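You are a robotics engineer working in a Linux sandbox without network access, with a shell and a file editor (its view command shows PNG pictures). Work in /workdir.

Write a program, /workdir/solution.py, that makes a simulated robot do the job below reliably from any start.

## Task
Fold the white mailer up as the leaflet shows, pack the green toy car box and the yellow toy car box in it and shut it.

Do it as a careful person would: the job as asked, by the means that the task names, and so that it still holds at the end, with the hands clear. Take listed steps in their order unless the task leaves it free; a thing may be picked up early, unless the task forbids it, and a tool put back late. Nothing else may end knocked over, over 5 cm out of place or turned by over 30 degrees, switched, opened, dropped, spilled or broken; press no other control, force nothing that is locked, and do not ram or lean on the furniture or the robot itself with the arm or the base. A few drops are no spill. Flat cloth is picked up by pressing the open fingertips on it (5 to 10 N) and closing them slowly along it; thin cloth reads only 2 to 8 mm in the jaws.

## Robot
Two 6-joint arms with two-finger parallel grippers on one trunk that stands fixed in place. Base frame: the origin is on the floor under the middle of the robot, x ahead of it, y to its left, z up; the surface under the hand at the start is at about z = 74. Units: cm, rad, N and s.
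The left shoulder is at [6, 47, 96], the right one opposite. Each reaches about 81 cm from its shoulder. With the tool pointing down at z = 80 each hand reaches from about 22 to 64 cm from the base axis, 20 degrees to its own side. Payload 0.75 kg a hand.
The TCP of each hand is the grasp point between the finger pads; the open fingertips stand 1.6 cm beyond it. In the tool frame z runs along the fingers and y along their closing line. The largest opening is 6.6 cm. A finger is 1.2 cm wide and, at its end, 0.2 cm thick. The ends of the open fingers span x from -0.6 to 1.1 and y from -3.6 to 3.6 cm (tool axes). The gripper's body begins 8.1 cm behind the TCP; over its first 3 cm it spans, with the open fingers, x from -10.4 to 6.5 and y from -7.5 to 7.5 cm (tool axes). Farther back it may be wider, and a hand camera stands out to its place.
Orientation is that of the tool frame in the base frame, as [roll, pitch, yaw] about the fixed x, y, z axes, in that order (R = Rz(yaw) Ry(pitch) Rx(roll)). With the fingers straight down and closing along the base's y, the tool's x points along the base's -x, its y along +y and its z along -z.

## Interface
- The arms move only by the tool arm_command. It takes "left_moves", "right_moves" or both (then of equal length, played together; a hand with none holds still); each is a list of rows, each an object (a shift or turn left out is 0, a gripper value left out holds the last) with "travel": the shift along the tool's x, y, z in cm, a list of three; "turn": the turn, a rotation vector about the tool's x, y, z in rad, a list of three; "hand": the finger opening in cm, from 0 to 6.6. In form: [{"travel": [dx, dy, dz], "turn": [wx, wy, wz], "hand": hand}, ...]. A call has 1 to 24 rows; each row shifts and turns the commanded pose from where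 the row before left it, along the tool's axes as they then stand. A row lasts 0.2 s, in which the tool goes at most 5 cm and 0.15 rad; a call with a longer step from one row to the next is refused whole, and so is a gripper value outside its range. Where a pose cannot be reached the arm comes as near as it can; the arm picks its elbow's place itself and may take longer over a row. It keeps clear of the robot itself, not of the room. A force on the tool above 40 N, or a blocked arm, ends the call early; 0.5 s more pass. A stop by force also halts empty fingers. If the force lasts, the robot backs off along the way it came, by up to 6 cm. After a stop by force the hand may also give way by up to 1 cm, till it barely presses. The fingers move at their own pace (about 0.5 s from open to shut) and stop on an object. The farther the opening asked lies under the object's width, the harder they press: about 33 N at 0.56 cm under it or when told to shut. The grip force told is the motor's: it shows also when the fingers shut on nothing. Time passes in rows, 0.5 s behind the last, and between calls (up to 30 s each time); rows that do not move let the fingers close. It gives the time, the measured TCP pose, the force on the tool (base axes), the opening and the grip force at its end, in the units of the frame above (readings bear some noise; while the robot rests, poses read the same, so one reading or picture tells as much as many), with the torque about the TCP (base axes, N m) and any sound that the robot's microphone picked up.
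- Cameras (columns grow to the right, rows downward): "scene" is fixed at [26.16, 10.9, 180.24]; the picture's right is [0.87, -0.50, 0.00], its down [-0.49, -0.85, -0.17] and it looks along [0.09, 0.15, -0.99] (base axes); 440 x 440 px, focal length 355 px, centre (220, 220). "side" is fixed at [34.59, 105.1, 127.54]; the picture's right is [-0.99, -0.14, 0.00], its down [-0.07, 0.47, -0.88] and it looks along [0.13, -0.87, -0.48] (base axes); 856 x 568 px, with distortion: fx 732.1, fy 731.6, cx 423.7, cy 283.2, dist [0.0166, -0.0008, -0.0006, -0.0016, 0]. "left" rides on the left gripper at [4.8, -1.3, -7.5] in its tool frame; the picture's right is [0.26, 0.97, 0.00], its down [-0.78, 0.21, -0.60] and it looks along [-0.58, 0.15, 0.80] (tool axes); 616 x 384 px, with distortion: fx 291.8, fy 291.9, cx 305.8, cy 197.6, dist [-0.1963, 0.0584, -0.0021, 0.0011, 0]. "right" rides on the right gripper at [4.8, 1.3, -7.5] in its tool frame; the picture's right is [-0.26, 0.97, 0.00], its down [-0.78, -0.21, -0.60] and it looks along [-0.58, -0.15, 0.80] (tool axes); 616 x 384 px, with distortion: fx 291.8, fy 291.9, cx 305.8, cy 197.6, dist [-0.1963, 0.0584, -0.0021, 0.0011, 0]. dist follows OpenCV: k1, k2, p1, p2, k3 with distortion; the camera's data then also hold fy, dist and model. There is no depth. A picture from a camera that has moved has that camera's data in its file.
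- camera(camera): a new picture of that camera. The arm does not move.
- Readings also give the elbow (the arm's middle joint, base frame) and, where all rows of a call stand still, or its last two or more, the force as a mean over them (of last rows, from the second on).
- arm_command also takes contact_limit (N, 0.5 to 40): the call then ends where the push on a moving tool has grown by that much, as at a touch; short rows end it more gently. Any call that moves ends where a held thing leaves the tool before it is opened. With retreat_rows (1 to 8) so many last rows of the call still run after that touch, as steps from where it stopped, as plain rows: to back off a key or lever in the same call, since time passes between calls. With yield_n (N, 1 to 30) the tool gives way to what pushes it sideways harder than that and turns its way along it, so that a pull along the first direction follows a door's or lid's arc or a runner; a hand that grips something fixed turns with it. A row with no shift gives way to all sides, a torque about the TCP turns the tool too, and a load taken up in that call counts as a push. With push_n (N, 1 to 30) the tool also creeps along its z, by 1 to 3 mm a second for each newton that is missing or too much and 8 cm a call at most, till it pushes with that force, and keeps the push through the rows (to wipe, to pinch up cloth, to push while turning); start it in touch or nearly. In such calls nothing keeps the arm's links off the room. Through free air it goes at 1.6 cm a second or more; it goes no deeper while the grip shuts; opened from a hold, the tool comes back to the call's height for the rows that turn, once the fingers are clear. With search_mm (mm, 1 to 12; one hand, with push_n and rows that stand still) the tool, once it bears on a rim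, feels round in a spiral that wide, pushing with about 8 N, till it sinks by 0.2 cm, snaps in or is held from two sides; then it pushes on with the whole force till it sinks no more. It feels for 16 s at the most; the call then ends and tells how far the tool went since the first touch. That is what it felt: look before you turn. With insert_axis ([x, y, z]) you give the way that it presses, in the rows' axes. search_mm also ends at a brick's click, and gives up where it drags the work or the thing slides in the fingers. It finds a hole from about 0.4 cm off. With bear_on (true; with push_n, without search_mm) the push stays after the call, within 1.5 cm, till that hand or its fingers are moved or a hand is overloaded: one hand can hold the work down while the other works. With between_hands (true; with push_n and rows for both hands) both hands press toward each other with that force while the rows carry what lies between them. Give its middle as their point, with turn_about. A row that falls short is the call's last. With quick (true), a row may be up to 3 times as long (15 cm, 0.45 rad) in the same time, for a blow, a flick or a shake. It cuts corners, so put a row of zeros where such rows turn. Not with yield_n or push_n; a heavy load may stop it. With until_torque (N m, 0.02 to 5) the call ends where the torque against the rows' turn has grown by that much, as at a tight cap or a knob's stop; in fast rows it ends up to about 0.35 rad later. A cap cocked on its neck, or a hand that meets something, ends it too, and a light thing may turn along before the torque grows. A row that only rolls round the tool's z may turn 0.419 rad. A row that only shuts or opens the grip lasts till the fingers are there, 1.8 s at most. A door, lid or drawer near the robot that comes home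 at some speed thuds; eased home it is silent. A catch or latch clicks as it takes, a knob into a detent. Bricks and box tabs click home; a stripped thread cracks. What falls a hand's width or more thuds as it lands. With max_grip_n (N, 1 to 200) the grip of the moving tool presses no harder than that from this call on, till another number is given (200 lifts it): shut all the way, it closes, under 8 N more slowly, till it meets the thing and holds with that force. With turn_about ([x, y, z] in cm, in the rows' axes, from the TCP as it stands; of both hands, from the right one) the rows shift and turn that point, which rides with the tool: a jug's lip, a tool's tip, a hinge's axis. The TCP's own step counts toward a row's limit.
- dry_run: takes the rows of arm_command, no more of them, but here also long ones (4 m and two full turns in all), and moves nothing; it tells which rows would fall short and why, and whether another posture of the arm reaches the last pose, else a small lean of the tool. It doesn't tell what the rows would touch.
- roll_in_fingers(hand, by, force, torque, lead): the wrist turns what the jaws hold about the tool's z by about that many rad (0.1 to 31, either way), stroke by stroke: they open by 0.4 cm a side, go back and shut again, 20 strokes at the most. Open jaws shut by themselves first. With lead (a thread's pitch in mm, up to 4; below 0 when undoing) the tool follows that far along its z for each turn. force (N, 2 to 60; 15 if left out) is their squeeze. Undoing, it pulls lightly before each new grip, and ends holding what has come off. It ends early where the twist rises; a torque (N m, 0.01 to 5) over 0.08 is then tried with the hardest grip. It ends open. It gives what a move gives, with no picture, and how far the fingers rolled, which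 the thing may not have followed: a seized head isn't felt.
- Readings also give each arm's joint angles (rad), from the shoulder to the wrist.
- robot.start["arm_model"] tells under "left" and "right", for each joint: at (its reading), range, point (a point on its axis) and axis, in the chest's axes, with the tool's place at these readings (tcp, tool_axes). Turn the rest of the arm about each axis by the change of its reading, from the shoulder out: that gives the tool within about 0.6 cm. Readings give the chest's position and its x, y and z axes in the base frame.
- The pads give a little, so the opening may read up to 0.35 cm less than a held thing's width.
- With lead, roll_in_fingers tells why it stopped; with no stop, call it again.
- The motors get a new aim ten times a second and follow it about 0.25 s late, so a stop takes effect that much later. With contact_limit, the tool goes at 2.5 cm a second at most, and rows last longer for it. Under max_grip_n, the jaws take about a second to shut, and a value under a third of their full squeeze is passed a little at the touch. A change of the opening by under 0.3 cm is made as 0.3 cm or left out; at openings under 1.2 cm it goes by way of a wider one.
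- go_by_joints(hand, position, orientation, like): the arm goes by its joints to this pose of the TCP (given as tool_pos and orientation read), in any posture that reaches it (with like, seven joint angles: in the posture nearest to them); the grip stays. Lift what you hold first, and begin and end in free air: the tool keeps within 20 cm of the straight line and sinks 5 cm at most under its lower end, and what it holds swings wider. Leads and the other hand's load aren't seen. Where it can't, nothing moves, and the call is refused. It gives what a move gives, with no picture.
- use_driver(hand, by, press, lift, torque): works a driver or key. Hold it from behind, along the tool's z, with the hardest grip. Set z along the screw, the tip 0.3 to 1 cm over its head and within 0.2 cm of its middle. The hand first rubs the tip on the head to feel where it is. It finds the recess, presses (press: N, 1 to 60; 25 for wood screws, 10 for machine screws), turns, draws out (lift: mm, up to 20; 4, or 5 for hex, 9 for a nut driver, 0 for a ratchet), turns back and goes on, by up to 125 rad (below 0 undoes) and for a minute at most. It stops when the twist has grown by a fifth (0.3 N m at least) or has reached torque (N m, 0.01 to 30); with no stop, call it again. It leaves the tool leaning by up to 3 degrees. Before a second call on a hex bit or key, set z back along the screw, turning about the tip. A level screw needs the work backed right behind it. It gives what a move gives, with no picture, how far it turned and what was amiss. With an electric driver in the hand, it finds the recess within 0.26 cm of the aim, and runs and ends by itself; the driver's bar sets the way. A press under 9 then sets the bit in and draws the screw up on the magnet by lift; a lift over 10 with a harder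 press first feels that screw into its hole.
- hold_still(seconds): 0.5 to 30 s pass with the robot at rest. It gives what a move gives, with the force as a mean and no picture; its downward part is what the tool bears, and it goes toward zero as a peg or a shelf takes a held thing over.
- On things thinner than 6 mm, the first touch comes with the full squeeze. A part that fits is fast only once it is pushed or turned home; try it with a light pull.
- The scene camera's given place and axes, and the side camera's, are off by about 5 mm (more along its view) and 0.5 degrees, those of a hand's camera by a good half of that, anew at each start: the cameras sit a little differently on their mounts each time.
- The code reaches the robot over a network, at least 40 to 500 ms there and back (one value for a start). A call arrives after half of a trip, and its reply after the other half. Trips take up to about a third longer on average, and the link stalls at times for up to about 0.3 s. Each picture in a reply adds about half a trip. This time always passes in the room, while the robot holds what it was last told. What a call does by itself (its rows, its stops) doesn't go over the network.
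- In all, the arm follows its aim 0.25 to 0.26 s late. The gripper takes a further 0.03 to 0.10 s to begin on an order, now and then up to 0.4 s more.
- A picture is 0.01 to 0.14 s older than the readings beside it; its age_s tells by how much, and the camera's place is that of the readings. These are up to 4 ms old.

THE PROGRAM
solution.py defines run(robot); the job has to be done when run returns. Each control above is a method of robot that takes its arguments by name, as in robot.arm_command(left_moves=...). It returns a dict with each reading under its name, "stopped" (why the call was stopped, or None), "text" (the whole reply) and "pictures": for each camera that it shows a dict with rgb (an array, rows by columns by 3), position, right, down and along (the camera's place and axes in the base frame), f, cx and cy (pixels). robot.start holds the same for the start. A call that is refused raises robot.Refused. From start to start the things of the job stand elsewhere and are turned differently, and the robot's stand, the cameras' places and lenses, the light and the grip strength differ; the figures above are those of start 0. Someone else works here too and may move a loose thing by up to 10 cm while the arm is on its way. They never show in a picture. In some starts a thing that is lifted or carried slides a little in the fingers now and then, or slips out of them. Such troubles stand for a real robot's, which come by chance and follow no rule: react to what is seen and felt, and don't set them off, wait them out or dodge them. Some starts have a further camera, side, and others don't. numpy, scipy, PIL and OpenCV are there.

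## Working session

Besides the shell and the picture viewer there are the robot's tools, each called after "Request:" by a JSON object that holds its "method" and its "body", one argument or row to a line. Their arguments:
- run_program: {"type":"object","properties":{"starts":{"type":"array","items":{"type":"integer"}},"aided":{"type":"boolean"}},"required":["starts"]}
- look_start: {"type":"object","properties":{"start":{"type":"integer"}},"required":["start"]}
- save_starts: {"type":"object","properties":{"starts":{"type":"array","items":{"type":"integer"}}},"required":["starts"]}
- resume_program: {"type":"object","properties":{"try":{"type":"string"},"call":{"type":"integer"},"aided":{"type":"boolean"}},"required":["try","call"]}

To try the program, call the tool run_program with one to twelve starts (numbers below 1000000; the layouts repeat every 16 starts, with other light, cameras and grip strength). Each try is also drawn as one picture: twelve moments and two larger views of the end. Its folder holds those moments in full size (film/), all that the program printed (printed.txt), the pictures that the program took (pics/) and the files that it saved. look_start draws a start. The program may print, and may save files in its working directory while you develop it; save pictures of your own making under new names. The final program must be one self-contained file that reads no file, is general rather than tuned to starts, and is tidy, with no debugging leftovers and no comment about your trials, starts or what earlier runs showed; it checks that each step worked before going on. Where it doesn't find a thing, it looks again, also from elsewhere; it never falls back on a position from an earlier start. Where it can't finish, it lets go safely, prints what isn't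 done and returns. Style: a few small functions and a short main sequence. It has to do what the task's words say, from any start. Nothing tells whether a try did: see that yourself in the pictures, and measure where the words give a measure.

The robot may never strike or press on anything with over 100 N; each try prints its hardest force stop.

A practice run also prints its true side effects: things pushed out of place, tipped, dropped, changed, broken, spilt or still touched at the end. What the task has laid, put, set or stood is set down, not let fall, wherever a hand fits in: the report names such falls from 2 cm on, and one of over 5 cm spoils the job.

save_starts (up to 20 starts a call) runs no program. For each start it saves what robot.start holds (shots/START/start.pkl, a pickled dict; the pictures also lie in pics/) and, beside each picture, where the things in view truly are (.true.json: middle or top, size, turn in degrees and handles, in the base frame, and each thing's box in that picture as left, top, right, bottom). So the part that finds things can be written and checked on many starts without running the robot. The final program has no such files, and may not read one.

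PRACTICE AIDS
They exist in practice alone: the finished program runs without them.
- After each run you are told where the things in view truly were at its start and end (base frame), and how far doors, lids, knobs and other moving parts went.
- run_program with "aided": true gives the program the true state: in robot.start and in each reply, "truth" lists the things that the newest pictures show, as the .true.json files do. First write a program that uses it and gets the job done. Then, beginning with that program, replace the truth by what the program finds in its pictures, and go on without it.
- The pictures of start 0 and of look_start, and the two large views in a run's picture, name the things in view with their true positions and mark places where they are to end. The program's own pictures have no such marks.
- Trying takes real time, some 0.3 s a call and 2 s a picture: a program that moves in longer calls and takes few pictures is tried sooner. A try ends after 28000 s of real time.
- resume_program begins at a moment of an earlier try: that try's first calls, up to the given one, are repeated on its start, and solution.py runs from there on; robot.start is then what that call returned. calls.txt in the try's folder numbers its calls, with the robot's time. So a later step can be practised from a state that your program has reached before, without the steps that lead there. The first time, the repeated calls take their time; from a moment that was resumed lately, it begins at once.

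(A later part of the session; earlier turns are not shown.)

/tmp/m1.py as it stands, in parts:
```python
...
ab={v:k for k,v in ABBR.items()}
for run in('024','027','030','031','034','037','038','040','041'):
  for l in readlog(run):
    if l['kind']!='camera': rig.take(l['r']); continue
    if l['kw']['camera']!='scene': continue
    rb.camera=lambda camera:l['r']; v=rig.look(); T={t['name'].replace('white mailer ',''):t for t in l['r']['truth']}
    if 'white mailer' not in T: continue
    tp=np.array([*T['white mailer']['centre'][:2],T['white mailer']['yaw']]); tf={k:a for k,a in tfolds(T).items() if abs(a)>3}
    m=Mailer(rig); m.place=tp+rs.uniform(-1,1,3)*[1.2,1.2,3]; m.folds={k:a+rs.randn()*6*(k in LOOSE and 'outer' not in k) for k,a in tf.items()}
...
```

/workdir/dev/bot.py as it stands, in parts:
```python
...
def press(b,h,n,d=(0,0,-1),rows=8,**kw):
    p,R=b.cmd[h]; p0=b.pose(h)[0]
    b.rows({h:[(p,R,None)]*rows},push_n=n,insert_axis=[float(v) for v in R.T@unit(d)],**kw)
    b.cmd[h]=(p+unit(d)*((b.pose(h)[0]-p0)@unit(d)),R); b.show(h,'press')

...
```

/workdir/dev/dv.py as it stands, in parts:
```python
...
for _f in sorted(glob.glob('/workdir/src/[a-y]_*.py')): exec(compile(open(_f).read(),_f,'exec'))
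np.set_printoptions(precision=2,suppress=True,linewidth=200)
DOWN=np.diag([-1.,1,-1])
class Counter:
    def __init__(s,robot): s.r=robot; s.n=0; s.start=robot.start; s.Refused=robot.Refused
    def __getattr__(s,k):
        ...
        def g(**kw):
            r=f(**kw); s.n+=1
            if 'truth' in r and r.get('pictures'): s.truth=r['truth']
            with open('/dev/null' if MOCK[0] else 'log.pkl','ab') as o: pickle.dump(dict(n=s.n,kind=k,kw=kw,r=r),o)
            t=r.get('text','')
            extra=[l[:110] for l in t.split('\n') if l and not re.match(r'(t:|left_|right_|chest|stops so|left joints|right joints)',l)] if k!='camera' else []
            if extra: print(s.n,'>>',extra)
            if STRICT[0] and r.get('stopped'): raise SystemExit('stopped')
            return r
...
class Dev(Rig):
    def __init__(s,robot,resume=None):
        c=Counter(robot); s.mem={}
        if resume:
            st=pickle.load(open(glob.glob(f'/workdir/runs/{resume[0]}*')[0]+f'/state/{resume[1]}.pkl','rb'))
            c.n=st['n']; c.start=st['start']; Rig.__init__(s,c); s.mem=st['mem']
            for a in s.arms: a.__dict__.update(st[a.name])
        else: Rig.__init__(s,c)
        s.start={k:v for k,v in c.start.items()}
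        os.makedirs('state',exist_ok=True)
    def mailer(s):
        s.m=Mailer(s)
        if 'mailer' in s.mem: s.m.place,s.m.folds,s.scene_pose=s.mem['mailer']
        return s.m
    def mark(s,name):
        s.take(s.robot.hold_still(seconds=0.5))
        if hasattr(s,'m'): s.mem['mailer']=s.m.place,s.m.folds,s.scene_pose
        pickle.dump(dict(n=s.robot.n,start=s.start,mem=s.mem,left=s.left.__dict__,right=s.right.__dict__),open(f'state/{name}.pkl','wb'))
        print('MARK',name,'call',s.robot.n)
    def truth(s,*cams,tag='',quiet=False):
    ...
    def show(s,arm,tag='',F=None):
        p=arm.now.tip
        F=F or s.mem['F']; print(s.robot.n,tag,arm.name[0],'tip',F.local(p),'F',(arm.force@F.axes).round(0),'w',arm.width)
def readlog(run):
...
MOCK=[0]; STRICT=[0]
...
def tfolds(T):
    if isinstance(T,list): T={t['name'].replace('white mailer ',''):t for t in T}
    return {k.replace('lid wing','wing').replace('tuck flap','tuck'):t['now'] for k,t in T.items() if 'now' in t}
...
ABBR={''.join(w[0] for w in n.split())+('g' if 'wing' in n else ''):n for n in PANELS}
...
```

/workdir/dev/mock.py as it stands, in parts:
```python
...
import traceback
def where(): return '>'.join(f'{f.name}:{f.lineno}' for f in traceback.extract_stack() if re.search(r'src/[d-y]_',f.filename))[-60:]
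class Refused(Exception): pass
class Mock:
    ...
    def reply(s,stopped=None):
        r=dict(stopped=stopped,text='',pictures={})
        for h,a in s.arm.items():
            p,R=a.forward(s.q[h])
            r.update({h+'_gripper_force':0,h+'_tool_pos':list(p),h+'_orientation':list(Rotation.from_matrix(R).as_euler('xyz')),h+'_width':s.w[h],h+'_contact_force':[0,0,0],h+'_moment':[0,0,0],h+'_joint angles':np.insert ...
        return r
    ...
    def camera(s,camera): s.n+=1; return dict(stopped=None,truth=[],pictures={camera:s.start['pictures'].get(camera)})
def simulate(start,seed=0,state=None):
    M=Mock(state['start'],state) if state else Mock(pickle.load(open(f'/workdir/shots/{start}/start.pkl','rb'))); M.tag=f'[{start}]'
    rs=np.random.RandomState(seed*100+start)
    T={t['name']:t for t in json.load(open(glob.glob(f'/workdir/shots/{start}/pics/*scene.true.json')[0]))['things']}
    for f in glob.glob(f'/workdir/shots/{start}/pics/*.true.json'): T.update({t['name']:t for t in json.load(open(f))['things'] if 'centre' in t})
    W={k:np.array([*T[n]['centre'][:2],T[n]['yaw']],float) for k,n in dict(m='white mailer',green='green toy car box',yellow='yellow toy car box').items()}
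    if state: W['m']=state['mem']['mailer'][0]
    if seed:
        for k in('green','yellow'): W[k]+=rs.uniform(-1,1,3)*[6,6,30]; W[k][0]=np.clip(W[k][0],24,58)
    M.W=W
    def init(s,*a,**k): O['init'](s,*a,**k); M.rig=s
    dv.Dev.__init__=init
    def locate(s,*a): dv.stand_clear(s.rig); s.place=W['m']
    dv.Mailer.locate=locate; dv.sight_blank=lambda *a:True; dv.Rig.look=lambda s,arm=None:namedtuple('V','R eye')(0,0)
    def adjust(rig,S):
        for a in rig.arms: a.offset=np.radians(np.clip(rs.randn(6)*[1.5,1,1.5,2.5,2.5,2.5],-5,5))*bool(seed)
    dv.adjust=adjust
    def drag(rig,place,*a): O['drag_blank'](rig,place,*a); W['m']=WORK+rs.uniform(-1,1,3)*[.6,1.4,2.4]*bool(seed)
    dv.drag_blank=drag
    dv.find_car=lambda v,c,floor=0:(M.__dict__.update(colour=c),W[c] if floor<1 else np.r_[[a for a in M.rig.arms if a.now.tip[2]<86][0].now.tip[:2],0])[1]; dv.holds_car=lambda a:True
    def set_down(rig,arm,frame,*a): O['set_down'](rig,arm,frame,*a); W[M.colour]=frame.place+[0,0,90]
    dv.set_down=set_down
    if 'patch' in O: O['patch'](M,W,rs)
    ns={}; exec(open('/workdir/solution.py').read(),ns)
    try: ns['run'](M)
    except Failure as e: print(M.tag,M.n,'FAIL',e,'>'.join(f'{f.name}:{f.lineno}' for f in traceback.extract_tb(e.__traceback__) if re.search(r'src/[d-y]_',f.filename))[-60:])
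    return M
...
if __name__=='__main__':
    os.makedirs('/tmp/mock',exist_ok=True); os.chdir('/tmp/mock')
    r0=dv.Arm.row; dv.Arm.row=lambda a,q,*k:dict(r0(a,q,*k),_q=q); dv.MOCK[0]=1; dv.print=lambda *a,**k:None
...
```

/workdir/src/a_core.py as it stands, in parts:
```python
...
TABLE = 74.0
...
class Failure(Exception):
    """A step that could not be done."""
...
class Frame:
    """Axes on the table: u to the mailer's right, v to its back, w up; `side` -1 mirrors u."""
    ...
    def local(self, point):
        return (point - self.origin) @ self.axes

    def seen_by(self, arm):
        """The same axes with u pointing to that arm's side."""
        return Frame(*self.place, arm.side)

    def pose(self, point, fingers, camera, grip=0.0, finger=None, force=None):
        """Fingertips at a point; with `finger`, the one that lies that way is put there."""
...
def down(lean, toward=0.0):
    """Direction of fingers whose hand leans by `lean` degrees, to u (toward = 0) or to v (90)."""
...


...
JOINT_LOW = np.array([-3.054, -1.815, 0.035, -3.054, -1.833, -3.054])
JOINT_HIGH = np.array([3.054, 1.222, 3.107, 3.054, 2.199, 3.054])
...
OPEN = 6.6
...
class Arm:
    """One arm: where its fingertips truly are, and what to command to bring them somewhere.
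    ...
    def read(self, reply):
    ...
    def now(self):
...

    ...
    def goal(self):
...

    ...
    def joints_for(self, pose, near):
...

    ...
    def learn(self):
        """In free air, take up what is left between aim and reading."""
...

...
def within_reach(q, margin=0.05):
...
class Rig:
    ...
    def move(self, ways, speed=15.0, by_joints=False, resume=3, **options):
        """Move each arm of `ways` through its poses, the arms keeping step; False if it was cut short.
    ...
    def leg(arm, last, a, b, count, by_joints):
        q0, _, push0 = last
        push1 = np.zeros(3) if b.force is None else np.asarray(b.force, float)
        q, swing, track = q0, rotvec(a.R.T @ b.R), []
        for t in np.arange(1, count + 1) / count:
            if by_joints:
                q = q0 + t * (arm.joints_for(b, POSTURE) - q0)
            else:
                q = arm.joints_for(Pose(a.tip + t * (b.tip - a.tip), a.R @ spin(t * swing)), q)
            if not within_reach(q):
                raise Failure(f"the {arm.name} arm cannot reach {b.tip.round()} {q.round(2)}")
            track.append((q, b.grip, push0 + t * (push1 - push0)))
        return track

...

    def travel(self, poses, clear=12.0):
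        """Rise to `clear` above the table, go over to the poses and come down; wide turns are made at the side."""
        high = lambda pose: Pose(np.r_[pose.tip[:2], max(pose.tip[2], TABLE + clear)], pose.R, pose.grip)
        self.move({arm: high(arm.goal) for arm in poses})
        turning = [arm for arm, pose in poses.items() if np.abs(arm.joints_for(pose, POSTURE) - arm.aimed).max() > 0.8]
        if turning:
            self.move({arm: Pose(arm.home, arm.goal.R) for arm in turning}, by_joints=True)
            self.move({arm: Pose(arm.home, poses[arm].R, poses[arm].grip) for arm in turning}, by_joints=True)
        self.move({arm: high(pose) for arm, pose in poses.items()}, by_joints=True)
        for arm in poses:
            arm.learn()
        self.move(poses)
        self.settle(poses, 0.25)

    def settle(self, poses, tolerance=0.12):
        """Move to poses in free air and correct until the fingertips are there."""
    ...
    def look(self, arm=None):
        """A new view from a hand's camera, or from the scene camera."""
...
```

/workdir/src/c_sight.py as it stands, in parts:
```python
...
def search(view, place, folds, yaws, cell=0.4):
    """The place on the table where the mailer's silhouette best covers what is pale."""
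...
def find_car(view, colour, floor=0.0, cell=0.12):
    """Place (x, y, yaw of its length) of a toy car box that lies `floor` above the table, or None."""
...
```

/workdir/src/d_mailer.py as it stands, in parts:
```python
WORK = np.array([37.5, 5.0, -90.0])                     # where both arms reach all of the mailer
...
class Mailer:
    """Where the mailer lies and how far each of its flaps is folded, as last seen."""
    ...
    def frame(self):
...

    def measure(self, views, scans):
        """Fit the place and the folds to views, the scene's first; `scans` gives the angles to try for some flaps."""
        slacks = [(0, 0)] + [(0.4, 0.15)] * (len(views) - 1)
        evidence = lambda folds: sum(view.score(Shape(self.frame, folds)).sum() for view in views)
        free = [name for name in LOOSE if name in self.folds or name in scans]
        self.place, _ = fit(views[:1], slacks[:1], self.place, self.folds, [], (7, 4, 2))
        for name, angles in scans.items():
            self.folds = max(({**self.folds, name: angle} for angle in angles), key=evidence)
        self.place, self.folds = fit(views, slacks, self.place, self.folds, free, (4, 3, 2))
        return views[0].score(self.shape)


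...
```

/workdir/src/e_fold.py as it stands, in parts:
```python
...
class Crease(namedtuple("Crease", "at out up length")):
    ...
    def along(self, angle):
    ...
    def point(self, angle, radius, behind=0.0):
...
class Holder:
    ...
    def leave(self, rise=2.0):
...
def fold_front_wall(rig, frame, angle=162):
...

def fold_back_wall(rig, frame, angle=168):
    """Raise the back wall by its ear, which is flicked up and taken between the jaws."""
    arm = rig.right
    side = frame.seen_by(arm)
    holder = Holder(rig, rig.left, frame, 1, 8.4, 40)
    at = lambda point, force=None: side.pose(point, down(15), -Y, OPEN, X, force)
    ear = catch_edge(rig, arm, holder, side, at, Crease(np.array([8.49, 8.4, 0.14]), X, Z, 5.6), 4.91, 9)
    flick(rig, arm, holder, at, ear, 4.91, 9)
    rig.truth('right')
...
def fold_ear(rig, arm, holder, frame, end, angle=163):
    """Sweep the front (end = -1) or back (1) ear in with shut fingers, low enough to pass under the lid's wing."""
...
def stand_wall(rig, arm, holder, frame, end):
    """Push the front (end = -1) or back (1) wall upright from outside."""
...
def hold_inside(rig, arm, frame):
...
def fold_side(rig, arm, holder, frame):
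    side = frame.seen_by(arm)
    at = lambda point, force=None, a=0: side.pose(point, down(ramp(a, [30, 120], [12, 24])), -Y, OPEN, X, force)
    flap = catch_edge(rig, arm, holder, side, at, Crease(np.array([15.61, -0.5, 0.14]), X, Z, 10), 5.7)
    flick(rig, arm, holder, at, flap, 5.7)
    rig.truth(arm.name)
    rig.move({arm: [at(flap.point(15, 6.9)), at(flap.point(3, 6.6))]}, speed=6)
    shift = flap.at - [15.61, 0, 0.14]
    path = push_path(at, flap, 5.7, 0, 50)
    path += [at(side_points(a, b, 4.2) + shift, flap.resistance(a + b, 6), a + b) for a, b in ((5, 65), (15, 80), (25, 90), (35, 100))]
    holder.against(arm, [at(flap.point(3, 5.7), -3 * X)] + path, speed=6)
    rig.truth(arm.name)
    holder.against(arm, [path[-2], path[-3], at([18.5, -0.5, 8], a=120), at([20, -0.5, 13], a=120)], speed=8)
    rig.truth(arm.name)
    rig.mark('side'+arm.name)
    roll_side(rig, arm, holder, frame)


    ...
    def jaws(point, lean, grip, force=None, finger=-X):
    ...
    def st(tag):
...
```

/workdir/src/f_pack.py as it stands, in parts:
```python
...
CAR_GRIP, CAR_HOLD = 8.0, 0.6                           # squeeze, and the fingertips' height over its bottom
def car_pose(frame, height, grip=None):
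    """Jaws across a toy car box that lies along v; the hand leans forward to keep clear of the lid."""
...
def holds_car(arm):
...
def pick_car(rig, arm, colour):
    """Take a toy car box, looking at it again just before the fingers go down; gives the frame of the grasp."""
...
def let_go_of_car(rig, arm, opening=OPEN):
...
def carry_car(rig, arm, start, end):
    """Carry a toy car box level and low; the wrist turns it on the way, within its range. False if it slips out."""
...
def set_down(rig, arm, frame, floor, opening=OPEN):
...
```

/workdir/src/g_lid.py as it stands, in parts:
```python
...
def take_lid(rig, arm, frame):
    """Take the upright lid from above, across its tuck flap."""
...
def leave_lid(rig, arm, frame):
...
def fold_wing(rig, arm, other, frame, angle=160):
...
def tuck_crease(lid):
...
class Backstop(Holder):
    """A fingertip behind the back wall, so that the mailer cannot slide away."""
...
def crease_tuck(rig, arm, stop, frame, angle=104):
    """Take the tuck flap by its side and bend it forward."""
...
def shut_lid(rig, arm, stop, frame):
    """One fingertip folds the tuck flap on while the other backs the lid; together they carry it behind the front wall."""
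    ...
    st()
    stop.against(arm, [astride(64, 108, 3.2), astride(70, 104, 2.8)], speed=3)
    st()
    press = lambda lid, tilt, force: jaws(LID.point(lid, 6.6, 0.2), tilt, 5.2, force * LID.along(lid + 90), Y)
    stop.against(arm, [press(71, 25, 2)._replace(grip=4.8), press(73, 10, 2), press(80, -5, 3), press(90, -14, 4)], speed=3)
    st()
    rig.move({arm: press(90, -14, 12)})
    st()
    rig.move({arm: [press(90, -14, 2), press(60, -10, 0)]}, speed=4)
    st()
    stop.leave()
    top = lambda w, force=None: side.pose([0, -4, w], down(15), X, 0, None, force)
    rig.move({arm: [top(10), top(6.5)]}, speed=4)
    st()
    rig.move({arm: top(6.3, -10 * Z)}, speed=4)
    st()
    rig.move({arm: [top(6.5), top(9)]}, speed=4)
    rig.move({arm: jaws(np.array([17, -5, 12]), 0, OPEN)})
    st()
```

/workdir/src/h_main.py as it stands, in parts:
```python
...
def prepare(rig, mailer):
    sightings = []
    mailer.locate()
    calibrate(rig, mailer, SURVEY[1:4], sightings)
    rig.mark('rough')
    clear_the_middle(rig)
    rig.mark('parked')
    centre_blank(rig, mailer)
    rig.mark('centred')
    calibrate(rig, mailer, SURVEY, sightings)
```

View /workdir/view/a.png

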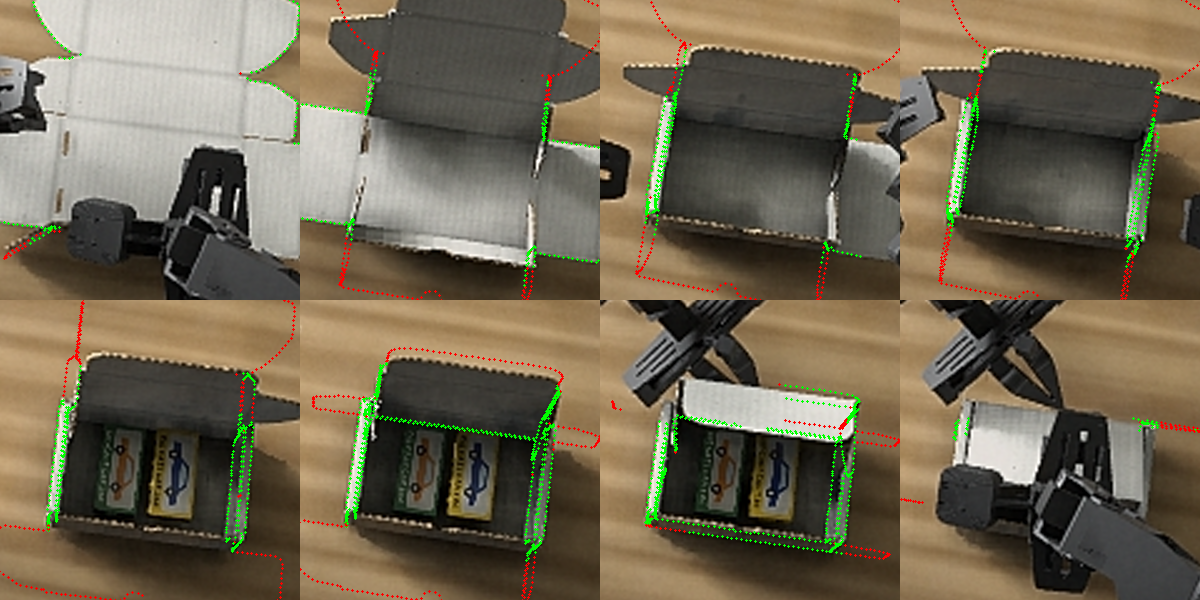

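```bash
cd /workdir && python3 - <<'E'
s=open('/tmp/m1.py').read()
s=s.replace("    if l['kw']['camera']!='scene': continue\n","    K.update(tfolds(l['r']['truth']))\n    if l['kw']['camera']!='scene': continue\n").replace("tfolds(T).items()","K.items()").replace("out=[]\n","out=[]; K={}\n")
s=s.replace("for run in('024','027','030','031','034','037','038','040','041'):\n","for run in('024','027','030','031','034','037','038','040','041'):\n  if run=='030': K.update({'front wall':67,'back wall':69})\n  if run=='034': K.update({'front wall':87,'back wall':88})\n  if run=='040': K.update({'left wing':92,'right wing':93})\n")
open('/tmp/m1.py','w').write(s)
E
python3 /tmp/m1.py
```

```text
027 67 [-0.1 -0.2 -0.2] 286 0.42 fw85-9 rfe-35+8 lfe-35-4 0.3
027 110 [-0.1 -0.1 -0.7] 639 0.26 bw81+16 fw85+1 rfe-35-0 lbe-10-5 rbe-6-5 lfe-35-4 0.3
030 163 [-0.1 -0.1  0.4] 681 0.42 bw69+2 fw67-2 rfe97-1 lbe90-2 rbe94+4 lfe97+2 0.3
031 192 [-0.2 -0.4 -0.1] 338 0.41 bw81+2 fw86+14 rfe97-9 lbe90-2 rbe94-1 lfe97+2 0.3
034 231 [ 0.9  0.  -1.1] 633 0.24 bw88+6 fw88+13 rfe97-5 lbe90+1 rbe94-6 low90+1 lfe90-7 0.4
034 277 [-0.2  0.  -0.2] 458 0.37 bw90-1 fw89-2 rfe90-6 lbe90+5 rbe90-11 low90+2 row90-1 lfe90-9 0.4
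037 293 [-0.2  0.1  0.4] 612 0.37 bw88+0 fw89-9 rfe90+1 lbe90-5 rbe90-5 low90+2 row90-2 lfe90-2 0.4
038 341 [-0.1 -0.5 -0.2] 597 0.38 bw89+1 fw89-2 rfe90-4 lbe90+3 rbe90+2 low90-4 row90+3 lfe90-9 0.4
038 373 [-0.1  0.   1. ] 632 0.41 bw89+2 fw89+4 rfe90+7 lbe90-4 rbe90+4 low90+1 row90-1 lwg89+8 lfe90+8 0.4
038 397 [-0.  -0.1 -0.6] 763 0.27 bw90+13 fw89-2 rfe90+8 lbe90-7 rbe90+10 low90-0 row90-1 lwg89+1 lfe90+7 rwg93-10 0.4
040 407 [-0.1  0.   0.1] 781 0.4 bw90+1 fw89-8 rfe90+4 lbe90+1 rbe90+2 low90+1 row90-2 lwg92-2 lfe90+8 rwg93+6 0.4
040 424 [-0.1 -0.1  0.2] 424 0.39 bw91-2 fw89-8 rfe90+10 lbe90-4 rbe90+0 low90-1 l14+1 row90-2 lwg92-4 lfe90-10 rwg93+6 t100-0 0.4
040 429 [-0.1 -0.1 -0.5] 482 0.35 bw91+4 fw90-8 rfe90-2 lbe90-7 rbe90+2 low90-1 row90-1 lwg92-5 lfe90-4 rwg93-0 t100-8 0.4
040 439 [-0.2 -0.2  0.2] 384 0.33 bw91-5 fw90-10 rfe90+6 lbe90+2 rbe90+6 low90-1 l19+9 row90+0 lwg92-5 lfe90-8 rwg93-2 t122-2 0.4
040 442 [ 0.9  0.1 -0.9] 56 0.33 bw91+7 fw90+1 rfe90+0 lbe90-6 rbe90+2 low90+1 l51+8 row90-1 lwg92-13 lfe90-1 rwg93+1 t127-5 0.4
040 445 [ 0.2 -0.   0.7] 112 0.43 bw91+3 fw90-1 rfe90+7 lbe90+4 rbe90+0 low90+0 l68+1 row90-1 lwg92+5 lfe90+2 rwg93-6 t121-2 0.4
040 448 [-0.9 -0.4 -2. ] 49 0.39 bw91-10 fw86+9 rfe90+1 lbe90-3 rbe90-0 low90-4 l80-2 row90+2 lwg92-1 lfe90-5 rwg93+2 t96-4 0.5
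040 451 [-0.2  0.   0.5] 49 0.41 bw91-0 fw86+4 rfe90-4 lbe90-2 rbe90-1 low90+1 l81-2 row90-1 lwg92-5 lfe90-9 rwg93+1 t96-2 0.4
040 456 [-0.2 -0.   0.7] 592 0.35 bw91-1 fw86-7 rfe90-5 lbe90-6 rbe90+2 low90-0 l76+5 row90-1 lwg92+1 lfe90-1 rwg93+19 t96+7 0.5
```

View /workdir/view/a.png

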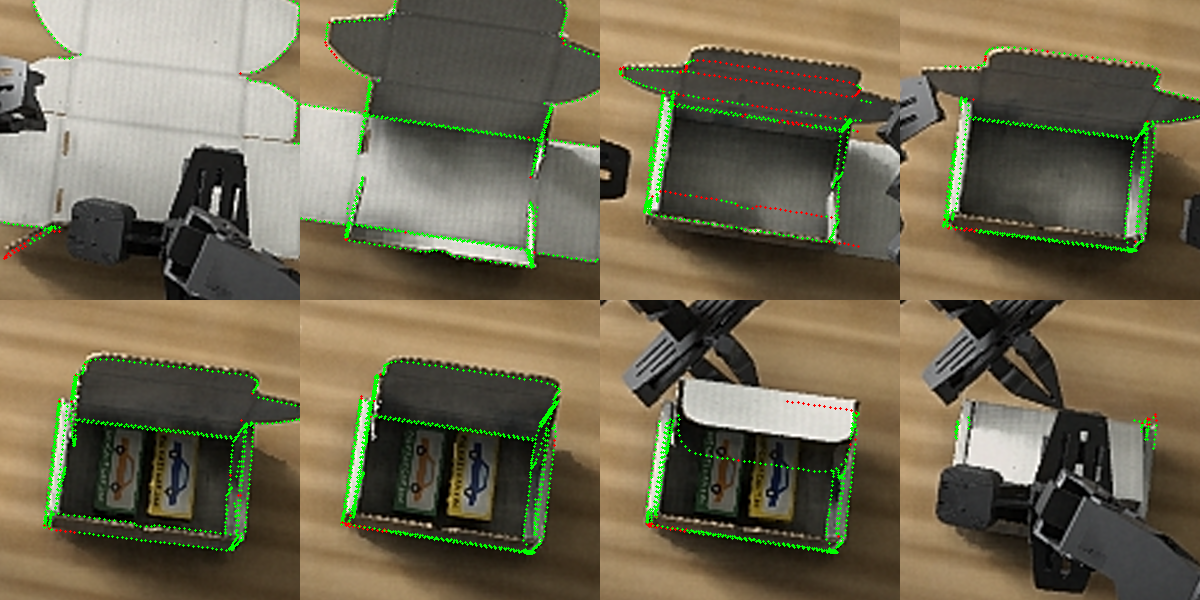

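```bash
cd /workdir && cp -r src src_ctx6a && python3 - <<'E'
import re
p='src/d_mailer.py'; s=open(p).read()
s=s.replace('''    def measure(self, views, scans):''','''    def inspect(self, scans):
        """Look at the mailer from above and, with the hands' cameras, from both sides."""
        rig = self.rig
        rig.travel({arm: Frame(*WORK, arm.side).pose([23, 0.5, 12], down(20), X, OPEN) for arm in rig.arms}, clear=9, exact=False)
        self.measure([rig.look(arm) for arm in (None, *rig.arms)], scans)

    def measure(self, views, scans):''')
open(p,'w').write(s)

p='src/a_core.py'; s=open(p).read()
s=s.replace("def travel(self, poses, clear=12.0):","def travel(self, poses, clear=12.0, exact=True):")
s=s.replace('''        for arm in poses:
            arm.learn()
        self.move(poses)
        self.settle(poses, 0.25)
''','''        for arm in poses:
            arm.learn()
        if exact:
            self.move(poses)
            self.settle(poses, 0.25)
''')
s=s.replace('''        self.move({arm: high(arm.goal) for arm in poses})
''','''        if any(arm.goal.tip[2] < TABLE + clear - 0.3 for arm in poses):
            self.move({arm: high(arm.goal) for arm in poses})
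''')
open(p,'w').write(s)

for p in('src/e_fold.py','src/g_lid.py'):
    s=open(p).read()
    s=re.sub(r"\n    def st\(tag\):\n.*\n","",s)
    s=re.sub(r"    def st\(\):.*\n","",s)
    s=re.sub(r"^( +)st\((.*)\)\n",lambda m:f"{m[1]}rig.show(arm, {m[2] or chr(39)*2})\n",s,flags=re.M)
    s=re.sub(r"; rig\.truth\(.*\)\n","\n",s)
    s=re.sub(r"; print\(frame.local.*\)\n","\n",s)
    s=re.sub(r"^ +rig\.truth\(.*\)\n","",s,flags=re.M)
    s=s.replace("    rig.mark('side'+arm.name)\n","").replace("def fold_back_wall(rig, frame, angle=168)","def fold_back_wall(rig, frame, angle=158)")
    open(p,'w').write(s)

p='src/g_lid.py'; s=open(p).read()
a=s.index("    rig.move({arm: [press(90, -14, 2)")
s=s[:a]+'''    rig.move({arm: [press(90, -14, 2), press(60, -10, 0)]}, speed=4)
    stop.leave()
    rig.move({arm: jaws(np.array([17, -5, 12]), 0, OPEN)})
'''
open(p,'w').write(s)

s=open('src/f_pack.py').read()+'''

def pack_car(rig, arm, colour, frame):
    """Lay a toy car box in the mailer on that arm's side, allowing for where it sits in the fingers."""
    at = lambda u, v: Frame(*frame.seen_by(arm)([u, v, 0])[:2], frame.place[2])
    for _ in range(4):
        if carry_car(rig, arm, pick_car(rig, arm, colour), at(18, -2)):
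            rig.move({arm: [car_pose(at(u, v), 8.5) for u, v in ((15, -1), (6, -0.3), (2.55, 0.3))]}, speed=10, resume=0)
            rig.settle({arm: car_pose(at(2.55, 0.3), 8.5)})
            seen = find_car(rig.look(arm), colour, arm.now.tip[2] - TABLE - CAR_HOLD) if holds_car(arm) else None
            ahead = 9 if seen is None else (np.r_[seen[:2], 0] - arm.now.tip) @ frame.axes[:, 1]
            print('ahead', ahead)
            if abs(ahead) < 1.5:
                set_down(rig, arm, at(2.55, 0.45 - ahead), CARD, 4.7)
                return rig.move({arm: [car_pose(at(2.55, 0), 9, 3), car_pose(at(17, -2), 12)]}, speed=10)
            rig.move({arm: [car_pose(at(u, v), 8.5) for u, v in ((6, -0.3), (15, -1), (24, -2))]}, speed=10, resume=0)
            set_down(rig, arm, at(24, -2), 0)
        else:
            let_go_of_car(rig, arm)
    raise Failure(f"the {colour} toy car box could not be packed")
'''
open('src/f_pack.py','w').write(s)

p='src/h_main.py'; s=open(p).read()
s+='''

def sweep(name, low, high, step=6):
    return {name: np.arange(low, high + 1, step)}


WALLS = {**sweep("back wall", 57, 99, 3), **sweep("front wall", 55, 103, 6)}


def stages(rig, m):
    L, R = rig.arms

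    def front():
        fold_front_wall(rig, m.frame)
        m.folds.update({"front wall": 82, "left front ear": -15, "right front ear": -15})
        m.inspect({**sweep("front wall", 0, 108), **sweep("left front ear", -48, 24, 12), **sweep("right front ear", -48, 24, 12)})

    def back():
        fold_back_wall(rig, m.frame)
        m.folds.update({"back wall": 82})
        m.inspect({**sweep("back wall", 0, 102, 3), **sweep("front wall", 55, 103)})

    def ears(arm, other):
        holder = hold_inside(rig, other, m.frame)
        for end in (-1, 1):
            fold_ear(rig, arm, holder, m.frame, end)
        holder.leave()
        m.folds.update({f"{arm.name} {end} ear": 93 for end in ("front", "back")})
        m.inspect({**WALLS, **sweep(f"{arm.name} front ear", -30, 110, 10), **sweep(f"{arm.name} back ear", -30, 110, 10)})

    def walls():
        holder = hold_inside(rig, R, m.frame)
        for end in (-1, 1):
            stand_wall(rig, L, holder, m.frame, end)
        holder.leave()
        m.inspect(WALLS)

    def side(arm, other):
        clicks = rig.clicks
        fold_side(rig, arm, hold_inside(rig, other, m.frame), m.frame)
        say('clicks', rig.clicks - clicks)
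        m.folds.update({f"{arm.name} {part}": 90 for part in ("outer wall", "wall top", "inner wall")})
        m.inspect(WALLS)

    def pack(arm, colour):
        pack_car(rig, arm, colour, m.frame)
        m.inspect({})

    def recentre():
        if m.place[0] > 38.5:
            take_lid(rig, R, m.frame)
            leave_lid(rig, R, Frame(*WORK))
            m.place = WORK
            m.inspect({})

    def wing(arm, other):
        fold_wing(rig, arm, other, m.frame)
        m.folds[f"{arm.name} wing"] = 90
        m.inspect({**sweep("lid", -12, 12, 3), **sweep(f"{arm.name} wing", 0, 120, 8)})

    def shut():
        stop = Backstop(rig, L, m.frame)
        crease_tuck(rig, R, stop, m.frame)
        shut_lid(rig, R, stop, m.frame)
        m.folds.update({"lid": 90, "tuck": 90})
        m.inspect({**sweep("lid", 0, 96), **sweep("tuck", 30, 110, 10)})

    return dict(prepare=lambda: prepare(rig, m), front=front, back=back, rears=lambda: ears(R, L), lears=lambda: ears(L, R), walls=walls,
                lside=lambda: side(L, R), rside=lambda: side(R, L), green=lambda: pack(L, "green"), yellow=lambda: pack(R, "yellow"),
                recentre=recentre, lwing=lambda: wing(L, R), rwing=lambda: wing(R, L), recentre2=recentre, shut=shut)
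'''
s=s.replace("    rig.mark('rough')\n","").replace("    rig.mark('parked')\n","").replace("    rig.mark('centred')\n","")
open(p,'w').write(s)

p='dev/dv.py'; s=open(p).read()
s=s.replace("np.set_printoptions(","""import builtins
def print(*a,**k):
    if QUIET[0]:
        with open('dev.txt','a') as o: builtins.print(*a,**k,file=o)
    else: builtins.print(*a,**k)
def say(*a):
    if not MOCK[0]: builtins.print(*a); print(*a)
QUIET=[0]
np.set_printoptions(""",1)
s=s.replace("            if 'truth' in r and r.get('pictures'): s.truth=r['truth']\n","""            if 'truth' in r and r.get('pictures'):
                s.truth=r['truth']; s.K.update(tfolds(s.truth)); s.T.update({t['name'].replace('white mailer ',''):t for t in s.truth})
""").replace("s.r=robot; s.n=0;","s.r=robot; s.n=0; s.K={}; s.T={};")
s=s.replace("c=Counter(robot); s.mem={}","c=Counter(robot); s.mem={}; QUIET[0]=1")
s=s.replace("s.mem=st['mem']\n","s.mem=st['mem']; c.K=s.mem.get('K',{})\n")
s=s.replace("s.mem['mailer']=s.m.place,s.m.folds,s.scene_pose\n","s.mem['mailer']=s.m.place,s.m.folds,s.scene_pose; s.mem['K']=s.robot.K\n")
s=s.replace("F=F or s.mem['F']; print","F=F or s.m.frame; print")
s=s.replace("        print('MARK',name,'call',s.robot.n)","        print('MARK',name,'call',s.robot.n)")
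s+='''
AB={v:k for k,v in ABBR.items()}; AB['lid']='l'
CHEAT=[0]
_measure=Mailer.measure
def measure(s,views,scans):
    before=s.place.copy(),dict(s.folds); r=_measure(s,views,scans); c=s.rig.robot
    if getattr(c,'T',None):
        if 'side' in c.start['pictures']: c.camera(camera='side')
        t=c.T['white mailer']; tp=np.array([*t['centre'][:2],t['yaw']])
        with open('views.pkl','ab') as o: pickle.dump((c.n,views,scans,before,tp,dict(c.K)),o)
        s.note=f"{tp} {(s.place-tp).round(1)} "+' '.join(f"{AB[k]}{a:.0f}"+(f"{s.folds.get(k,0)-a:+.0f}" if abs(s.folds.get(k,0)-a)>4.5 else '') for k,a in c.K.items() if abs(a-s.__dict__.setdefault('told',{}).get(k,0))>3 or (k in scans and abs(s.folds.get(k,0)-a)>4.5))
        s.told.update(c.K); print(c.n,s.note)
        if CHEAT[0]:
            if np.abs((s.place-tp)/[.4,.4,1.5]).max()>1: s.place=tp
            s.folds={k:a for k,a in c.K.items() if abs(a)>2}
    return r
Mailer.measure=measure
def drive(robot,resume=None,until=None):
    b=Dev(robot,resume); m=b.mailer(); S=stages(b,m); names=list(S)
    for k in names[names.index(resume[1])+1 if resume else 0:]:
        m.note=''; S[k](); b.mark(k); say(k,b.robot.n,m.note)
        if k==until: break
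'''
open(p,'w').write(s)

p='dev/mock.py'; s=open(p).read()
s=s.replace("    dv.adjust=adjust\n","""    dv.adjust=adjust
    def measure(s,views,scans):
        W['m']=s.place=s.place+rs.uniform(-1,1,3)*[.4,.4,1.5]*bool(seed)+[.15*bool(seed),0,0]
    dv.Mailer.measure=measure
""").replace('''r"Dev\\(robot,''','''r"drive\\(robot,''')
s=s.replace("[a for a in M.rig.arms if a.now.tip[2]<86][0].now.tip[:2]","min(M.rig.arms,key=lambda a:abs(a.now.tip[1]-5)).now.tip[:2]")
open(p,'w').write(s)
E
cat > solution.py <<'E'
import sys; sys.path.insert(0,'/workdir/dev')
from dv import *
def run(robot):
    CHEAT[0]=1; drive(robot)
E
grep -n "show\|print" src/e_fold.py src/g_lid.py | wc -l; (python3 dev/mock.py '[14]' 2>&1 | tail -20) & cd /workdir && (python3 dev/mock.py '[0,3]' 1 2>&1 | tail -30); wait
```

```text
22
```

```bash
cd /workdir && sed -i 's/^from dv import \*$/from dv import *\nfrom builtins import print/' dev/mock.py && (python3 dev/mock.py '[14]' 2>&1 | tail -20) & sleep 1; cd /workdir && (python3 dev/mock.py '[0,3]' 1 2>&1 | tail -30); wait
```

```text
[0] 73 front:41>fold_front_wall:91>against:42 ** MOCK {'hands': -0.7}
[0] 74 front:41>fold_front_wall:92 ** MOCK {'hands': -0.5}
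[0] 75 front:41>fold_front_wall:92 ** MOCK {'hands': -0.5}
[0] 76 front:41>fold_front_wall:93>against:42 ** MOCK {'hands': -0.7}
[0] 120 FAIL the right arm cannot reach [41. -6. 78.] [ 0.54  0.85  1.5   1.29  0.98 -3.  ] back:46>fold_back_wall:127>against:42
[3] 14 FAIL the right arm cannot reach [55. -6. 83.] [ 0.79  1.13  0.38 -0.24  1.49 -1.87] da>:95>prepare:25>clear_the_middle:9>park_car:86>pick_car:45
mock done 14 calls 230 rows
[14] 73 front:41>fold_front_wall:91>against:42 ** MOCK {'hands': -0.7}
[14] 74 front:41>fold_front_wall:92 ** MOCK {'hands': -0.5}
[14] 75 front:41>fold_front_wall:92 ** MOCK {'hands': -0.5}
[14] 76 front:41>fold_front_wall:93>against:42 ** MOCK {'hands': -0.7}
mock done 413 calls 3839 rows
```

```bash
cd /workdir && python3 - <<'E'
p='src/a_core.py'; s=open(p).read()
s=s.replace('''            if not within_reach(q):
                raise Failure(f"the {arm.name} arm cannot reach {b.tip.round()} {q.round(2)}")
''','''            if 2.98 < abs(q[5]) < 3.2:
                q[5] = np.sign(q[5]) * 2.98
            if not within_reach(q):
                raise Failure(f"the {arm.name} arm cannot reach {b.tip.round()} {q.round(2)}")
''')
open(p,'w').write(s)
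E
cat > dev/reach.py <<'E'
"""Monte-Carlo of joint margins per call site: reach.py seeds"""
import sys; sys.path.insert(0,'/workdir/dev')
import mock
from mock import *
os.chdir('/tmp/mock'); dv.MOCK[0]=1; dv.print=lambda *a,**k:None
dv.Dev.show=lambda *a,**k:None; dv.Dev.truth=lambda s,*c,**k:{}; dv.Dev.mark=lambda *a:None
r0=dv.Arm.row; dv.Arm.row=lambda a,q,*k:dict(r0(a,q,*k),_q=q)
R={}
def cmd(s,left_moves=None,right_moves=None,**kw):
    s.n+=1; w=None
    for h,m in(('left',left_moves),('right',right_moves)):
        for row in m or []:
            q=row.get('_q',s.q[h]); d=np.abs(q-s.q[h]).max(); s.q[h]=q; s.w[h]=row.get('hand',s.w[h]); mg=np.minimum(q-JOINT_LOW,JOINT_HIGH-q); mg[2]=min(mg[2],q[2]-.4)
            for k,v in(('q%d'%mg.argmin(),mg.min()-.12),('jump',.35-d)):
                if v<0:
                    w=w or '>'.join(f'{f.name}:{f.lineno}' for f in traceback.extract_stack() if re.search(r'src/[d-g]_',f.filename))
                    R.setdefault((w,h[0],k),{}).setdefault(s.key,[]).append(v)
    return s.reply()
Mock.arm_command=cmd
for seed in eval(sys.argv[1]):
    Mock.key=seed; simulate(seed%16,seed)
for k,v in R.items(): print(*k,len(v),round(min(min(x) for x in v.values()),2))
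E
time (python3 dev/reach.py 'range(1,17)' > /tmp/r1.txt 2>&1 & python3 dev/reach.py 'range(17,33)' > /tmp/r2.txt 2>&1; wait); cat /tmp/r1.txt; grep FAIL /tmp/r2.txt
```

```text
[2] 404 FAIL the right arm cannot reach [35.  5. 81.] [ 0.96  1.28  0.21  0.2   1.74 -0.51] shut:91>shut_lid:106>against:42
[3] 14 FAIL the right arm cannot reach [55. -5. 83.] [ 0.82  1.18  0.37 -0.34  1.54 -1.91] da>:95>prepare:25>clear_the_middle:9>park_car:86>pick_car:45
[4] 419 FAIL the right arm cannot reach [34.  5. 81.] [ 0.94  1.2   0.33  0.3   1.73 -0.55] shut:91>shut_lid:106>against:42
[5] 409 FAIL the right arm cannot reach [34.  6. 81.] [ 0.96  1.25  0.17  0.13  1.69 -0.52] shut:91>shut_lid:106>against:42
[6] 421 FAIL the right arm cannot reach [34.  5. 81.] [ 0.96  1.21  0.43  0.32  1.58 -0.61] shut:91>shut_lid:106>against:42
[7] 204 FAIL the left arm cannot reach [29. 11. 77.] [ 0.89  0.52  2.53  3.01  0.82 -1.89] walls:61>stand_wall:160>against:42
[11] 422 FAIL the right arm cannot reach [34.  5. 81.] [ 0.99  1.17  0.37  0.28  1.58 -0.55] shut:91>shut_lid:106>against:42
fold_side:187>roll_side:208>against:42 r jump 2 -0.02
shut_lid:106>against:42 r q1 3 -0.02
shut_lid:108 r q1 3 -0.02
shut_lid:110 r q1 3 -0.02
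stand_wall:162>against:42 l q3 4 -0.04
pack_car:104>set_down:77 r q1 1 -0.05
pack_car:104>set_down:78 r q1 1 -0.07
pack_car:104>set_down:79>let_go_of_car:61 r q1 1 -0.07
pack_car:104>set_down:79>let_go_of_car:62 r q1 1 -0.05
stand_clear:59 r q2 1 -0.02
fold_back_wall:127>against:42 r q5 5 -0.05
fold_back_wall:128 r q5 5 -0.05
fold_back_wall:130>against:42 r q5 5 -0.05
pack_car:97>pick_car:51 l jump 1 -0.04
pack_car:97>carry_car:71 l jump 1 -0.04
shut_lid:106>against:42 r q2 2 -0.02
shut_lid:108 r q2 2 -0.02
shut_lid:110 r q2 2 -0.02
stand_wall:160>against:42 l q3 2 -0.03
[2] 419 FAIL the right arm cannot reach [34.  5. 81.] [ 0.94  1.24  0.43  0.19  1.71 -0.57] shut:91>shut_lid:106>against:42
[3] 14 FAIL the right arm cannot reach [56. -7. 83.] [ 0.76  1.19  0.36 -0.27  1.53 -1.98] da>:95>prepare:25>clear_the_middle:9>park_car:86>pick_car:45
[5] 395 FAIL the right arm cannot reach [37.  0. 90.] [ 0.92  0.67  2.08  3.01  1.2  -1.59] shut:90>crease_tuck:74>against:42
[8] 420 FAIL the right arm cannot reach [35.  4. 81.] [ 0.96  1.2   0.33  0.28  1.67 -0.59] shut:91>shut_lid:106>against:42
[10] 422 FAIL the right arm cannot reach [35.  5. 81.] [ 0.97  1.21  0.33  0.25  1.74 -0.53] shut:91>shut_lid:106>against:42
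[11] 19 FAIL the right arm cannot reach [ 38. -24.  76.] [ 0.58  0.36  2.19  0.25  0.26 -3.39] a>:95>prepare:25>clear_the_middle:9>park_car:86>carry_car:72
[12] 425 FAIL the right arm cannot reach [35.  5. 81.] [ 1.02  1.21  0.37  0.32  1.57 -0.47] shut:91>shut_lid:106>against:42
[14] 15 FAIL the right arm cannot reach [42. -8. 78.] [ 0.81  1.2   0.53 -0.04  1.75 -0.06] da>:95>prepare:25>clear_the_middle:9>park_car:86>pick_car:45
[0] 411 FAIL the right arm cannot reach [35.  7. 82.] [ 1.04  1.26  0.14  0.19  1.67 -0.64] shut:91>shut_lid:106>against:42
real	0m55.292s
user	1m45.094s
sys	0m0.610s
```

```bash
cd /workdir && cat > /tmp/q1.py <<'E'
import sys; sys.path.insert(0,'/workdir/dev')
from dv import *
st=pickle.load(open('/workdir/shots/14/start.pkl','rb')); R,L=[Arm(h,st) for h in('right','left')]
def tr(tag,a,poses):
    q=a.joints_for(poses[0],POSTURE); o=[q[3:].round(1)]
    for p in poses[1:]: q=a.joints_for(p,q); o.append(q[3:].round(1))
    print(tag,*o)
for x,y in((37,5),(40,5),(37,2)):
    F=Frame(x,y,-90); side=F.seen_by(L)
    for end in(-1,1):
        at = lambda u, v, w=2.6: side.pose([u, v * end, w], down(52, 25 * end), Y if end > 0 else -Y)
        tr(f'stand{end} {x} {y}',L,[at(17,9.5,8),at(12,9.5),at(6.5,8.8),at(6.5,6)])
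    side=F.seen_by(R)
    def at(t, u=5.6):
        flap = tuck_crease(t / 8)
        return side.pose(flap.point(t, 3.0) + u * X, -np.sin(1.15) * X - np.cos(1.15) * flap.along(t), flap.along(t))
    tr('tuck',R,[at(0,12),at(0),at(30),at(60),at(80),at(104),at(58,13)])
E
python3 /tmp/q1.py; for s in $(seq 0 15); do python3 - <<E
import json,glob
T={}
for f in glob.glob('/workdir/shots/$s/pics/*.true.json'): T.update({t['name']:t for t in json.load(open(f))['things']})
print($s,*[(T[k]['centre'][0],T[k]['centre'][1],T[k]['yaw']) for k in('green toy car box','yellow toy car box')],end=' | ')
E
done
```

```text
stand-1 37 5 [ 2.5  0.7 -1.7] [ 2.8  0.9 -1.8] [ 2.9  0.7 -1.8] [ 2.8  0.7 -1.7]
stand1 37 5 [0.9 1.3 2.8] [1.  1.2 2.8] [1.  1.2 2.8] [1.1 1.1 2.8]
tuck [1.5 0.9 1. ] [1.5 0.8 1.1] [2.1 0.6 0.1] [ 2.7  0.9 -1. ] [ 2.8  1.1 -1.4] [ 2.8  1.4 -1.9] [ 2.5  1.  -0.9]
stand-1 40 5 [ 2.3  0.7 -1.6] [ 2.7  0.8 -1.8] [ 2.8  0.7 -1.7] [ 2.7  0.6 -1.7]
stand1 40 5 [0.9 1.4 2.8] [0.9 1.3 2.8] [1.  1.3 2.9] [1.  1.2 2.8]
tuck [1.4 1.  1.1] [1.4 0.9 1.2] [2.  0.6 0.2] [ 2.6  0.8 -0.9] [ 2.7  1.1 -1.4] [ 2.7  1.4 -1.8] [ 2.4  0.9 -0.8]
stand-1 37 2 [ 2.6  0.7 -1.7] [ 2.9  0.8 -1.8] [ 3.   0.7 -1.8] [ 2.8  0.6 -1.7]
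stand1 37 2 [0.9 1.3 2.8] [1.  1.2 2.8] [1.  1.2 2.9] [1.1 1.1 2.8]
tuck [1.5 1.  1. ] [1.5 0.9 1.1] [2.1 0.7 0.1] [ 2.6  0.9 -0.9] [ 2.8  1.2 -1.4] [ 2.7  1.5 -1.9] [ 2.4  1.  -0.9]
0 (39.7, 47.3, 12.0) (40.3, -9.4, 19.0) | 1 (44.7, 44.7, 2.0) (40.4, -9.4, -13.0) | 2 (27.5, 44.4, 25.0) (40.1, -10.9, -9.0) | 3 (32.5, 44.2, -14.0) (51.0, -6.8, -24.0) | 4 (31.1, 41.2, 5.0) (46.2, -3.8, 6.0) | 5 (35.3, 50.5, -26.0) (39.3, -11.0, -13.0) | 6 (36.7, 48.3, -34.0) (32.1, -6.8, -37.0) | 7 (31.9, 47.9, 26.0) (46.4, -10.4, -20.0) | 8 (29.3, 42.7, 19.0) (33.1, -3.0, -9.0) | 9 (50.2, 45.0, -1.0) (34.0, -10.2, -29.0) | 10 (31.6, 41.8, -13.0) (40.3, -11.3, 17.0) | 11 (50.4, 40.2, -40.0) (38.1, -3.4, 28.0) | 12 (32.7, 40.5, -11.0) (32.9, -7.3, 12.0) | 13 (53.3, 45.3, 10.0) (48.5, -9.2, -28.0) | 14 (49.6, 42.4, -28.0) (38.9, -11.4, 20.0) | 15 (27.2, 47.6, 12.0) (37.9, -6.8, -40.0) | 
```

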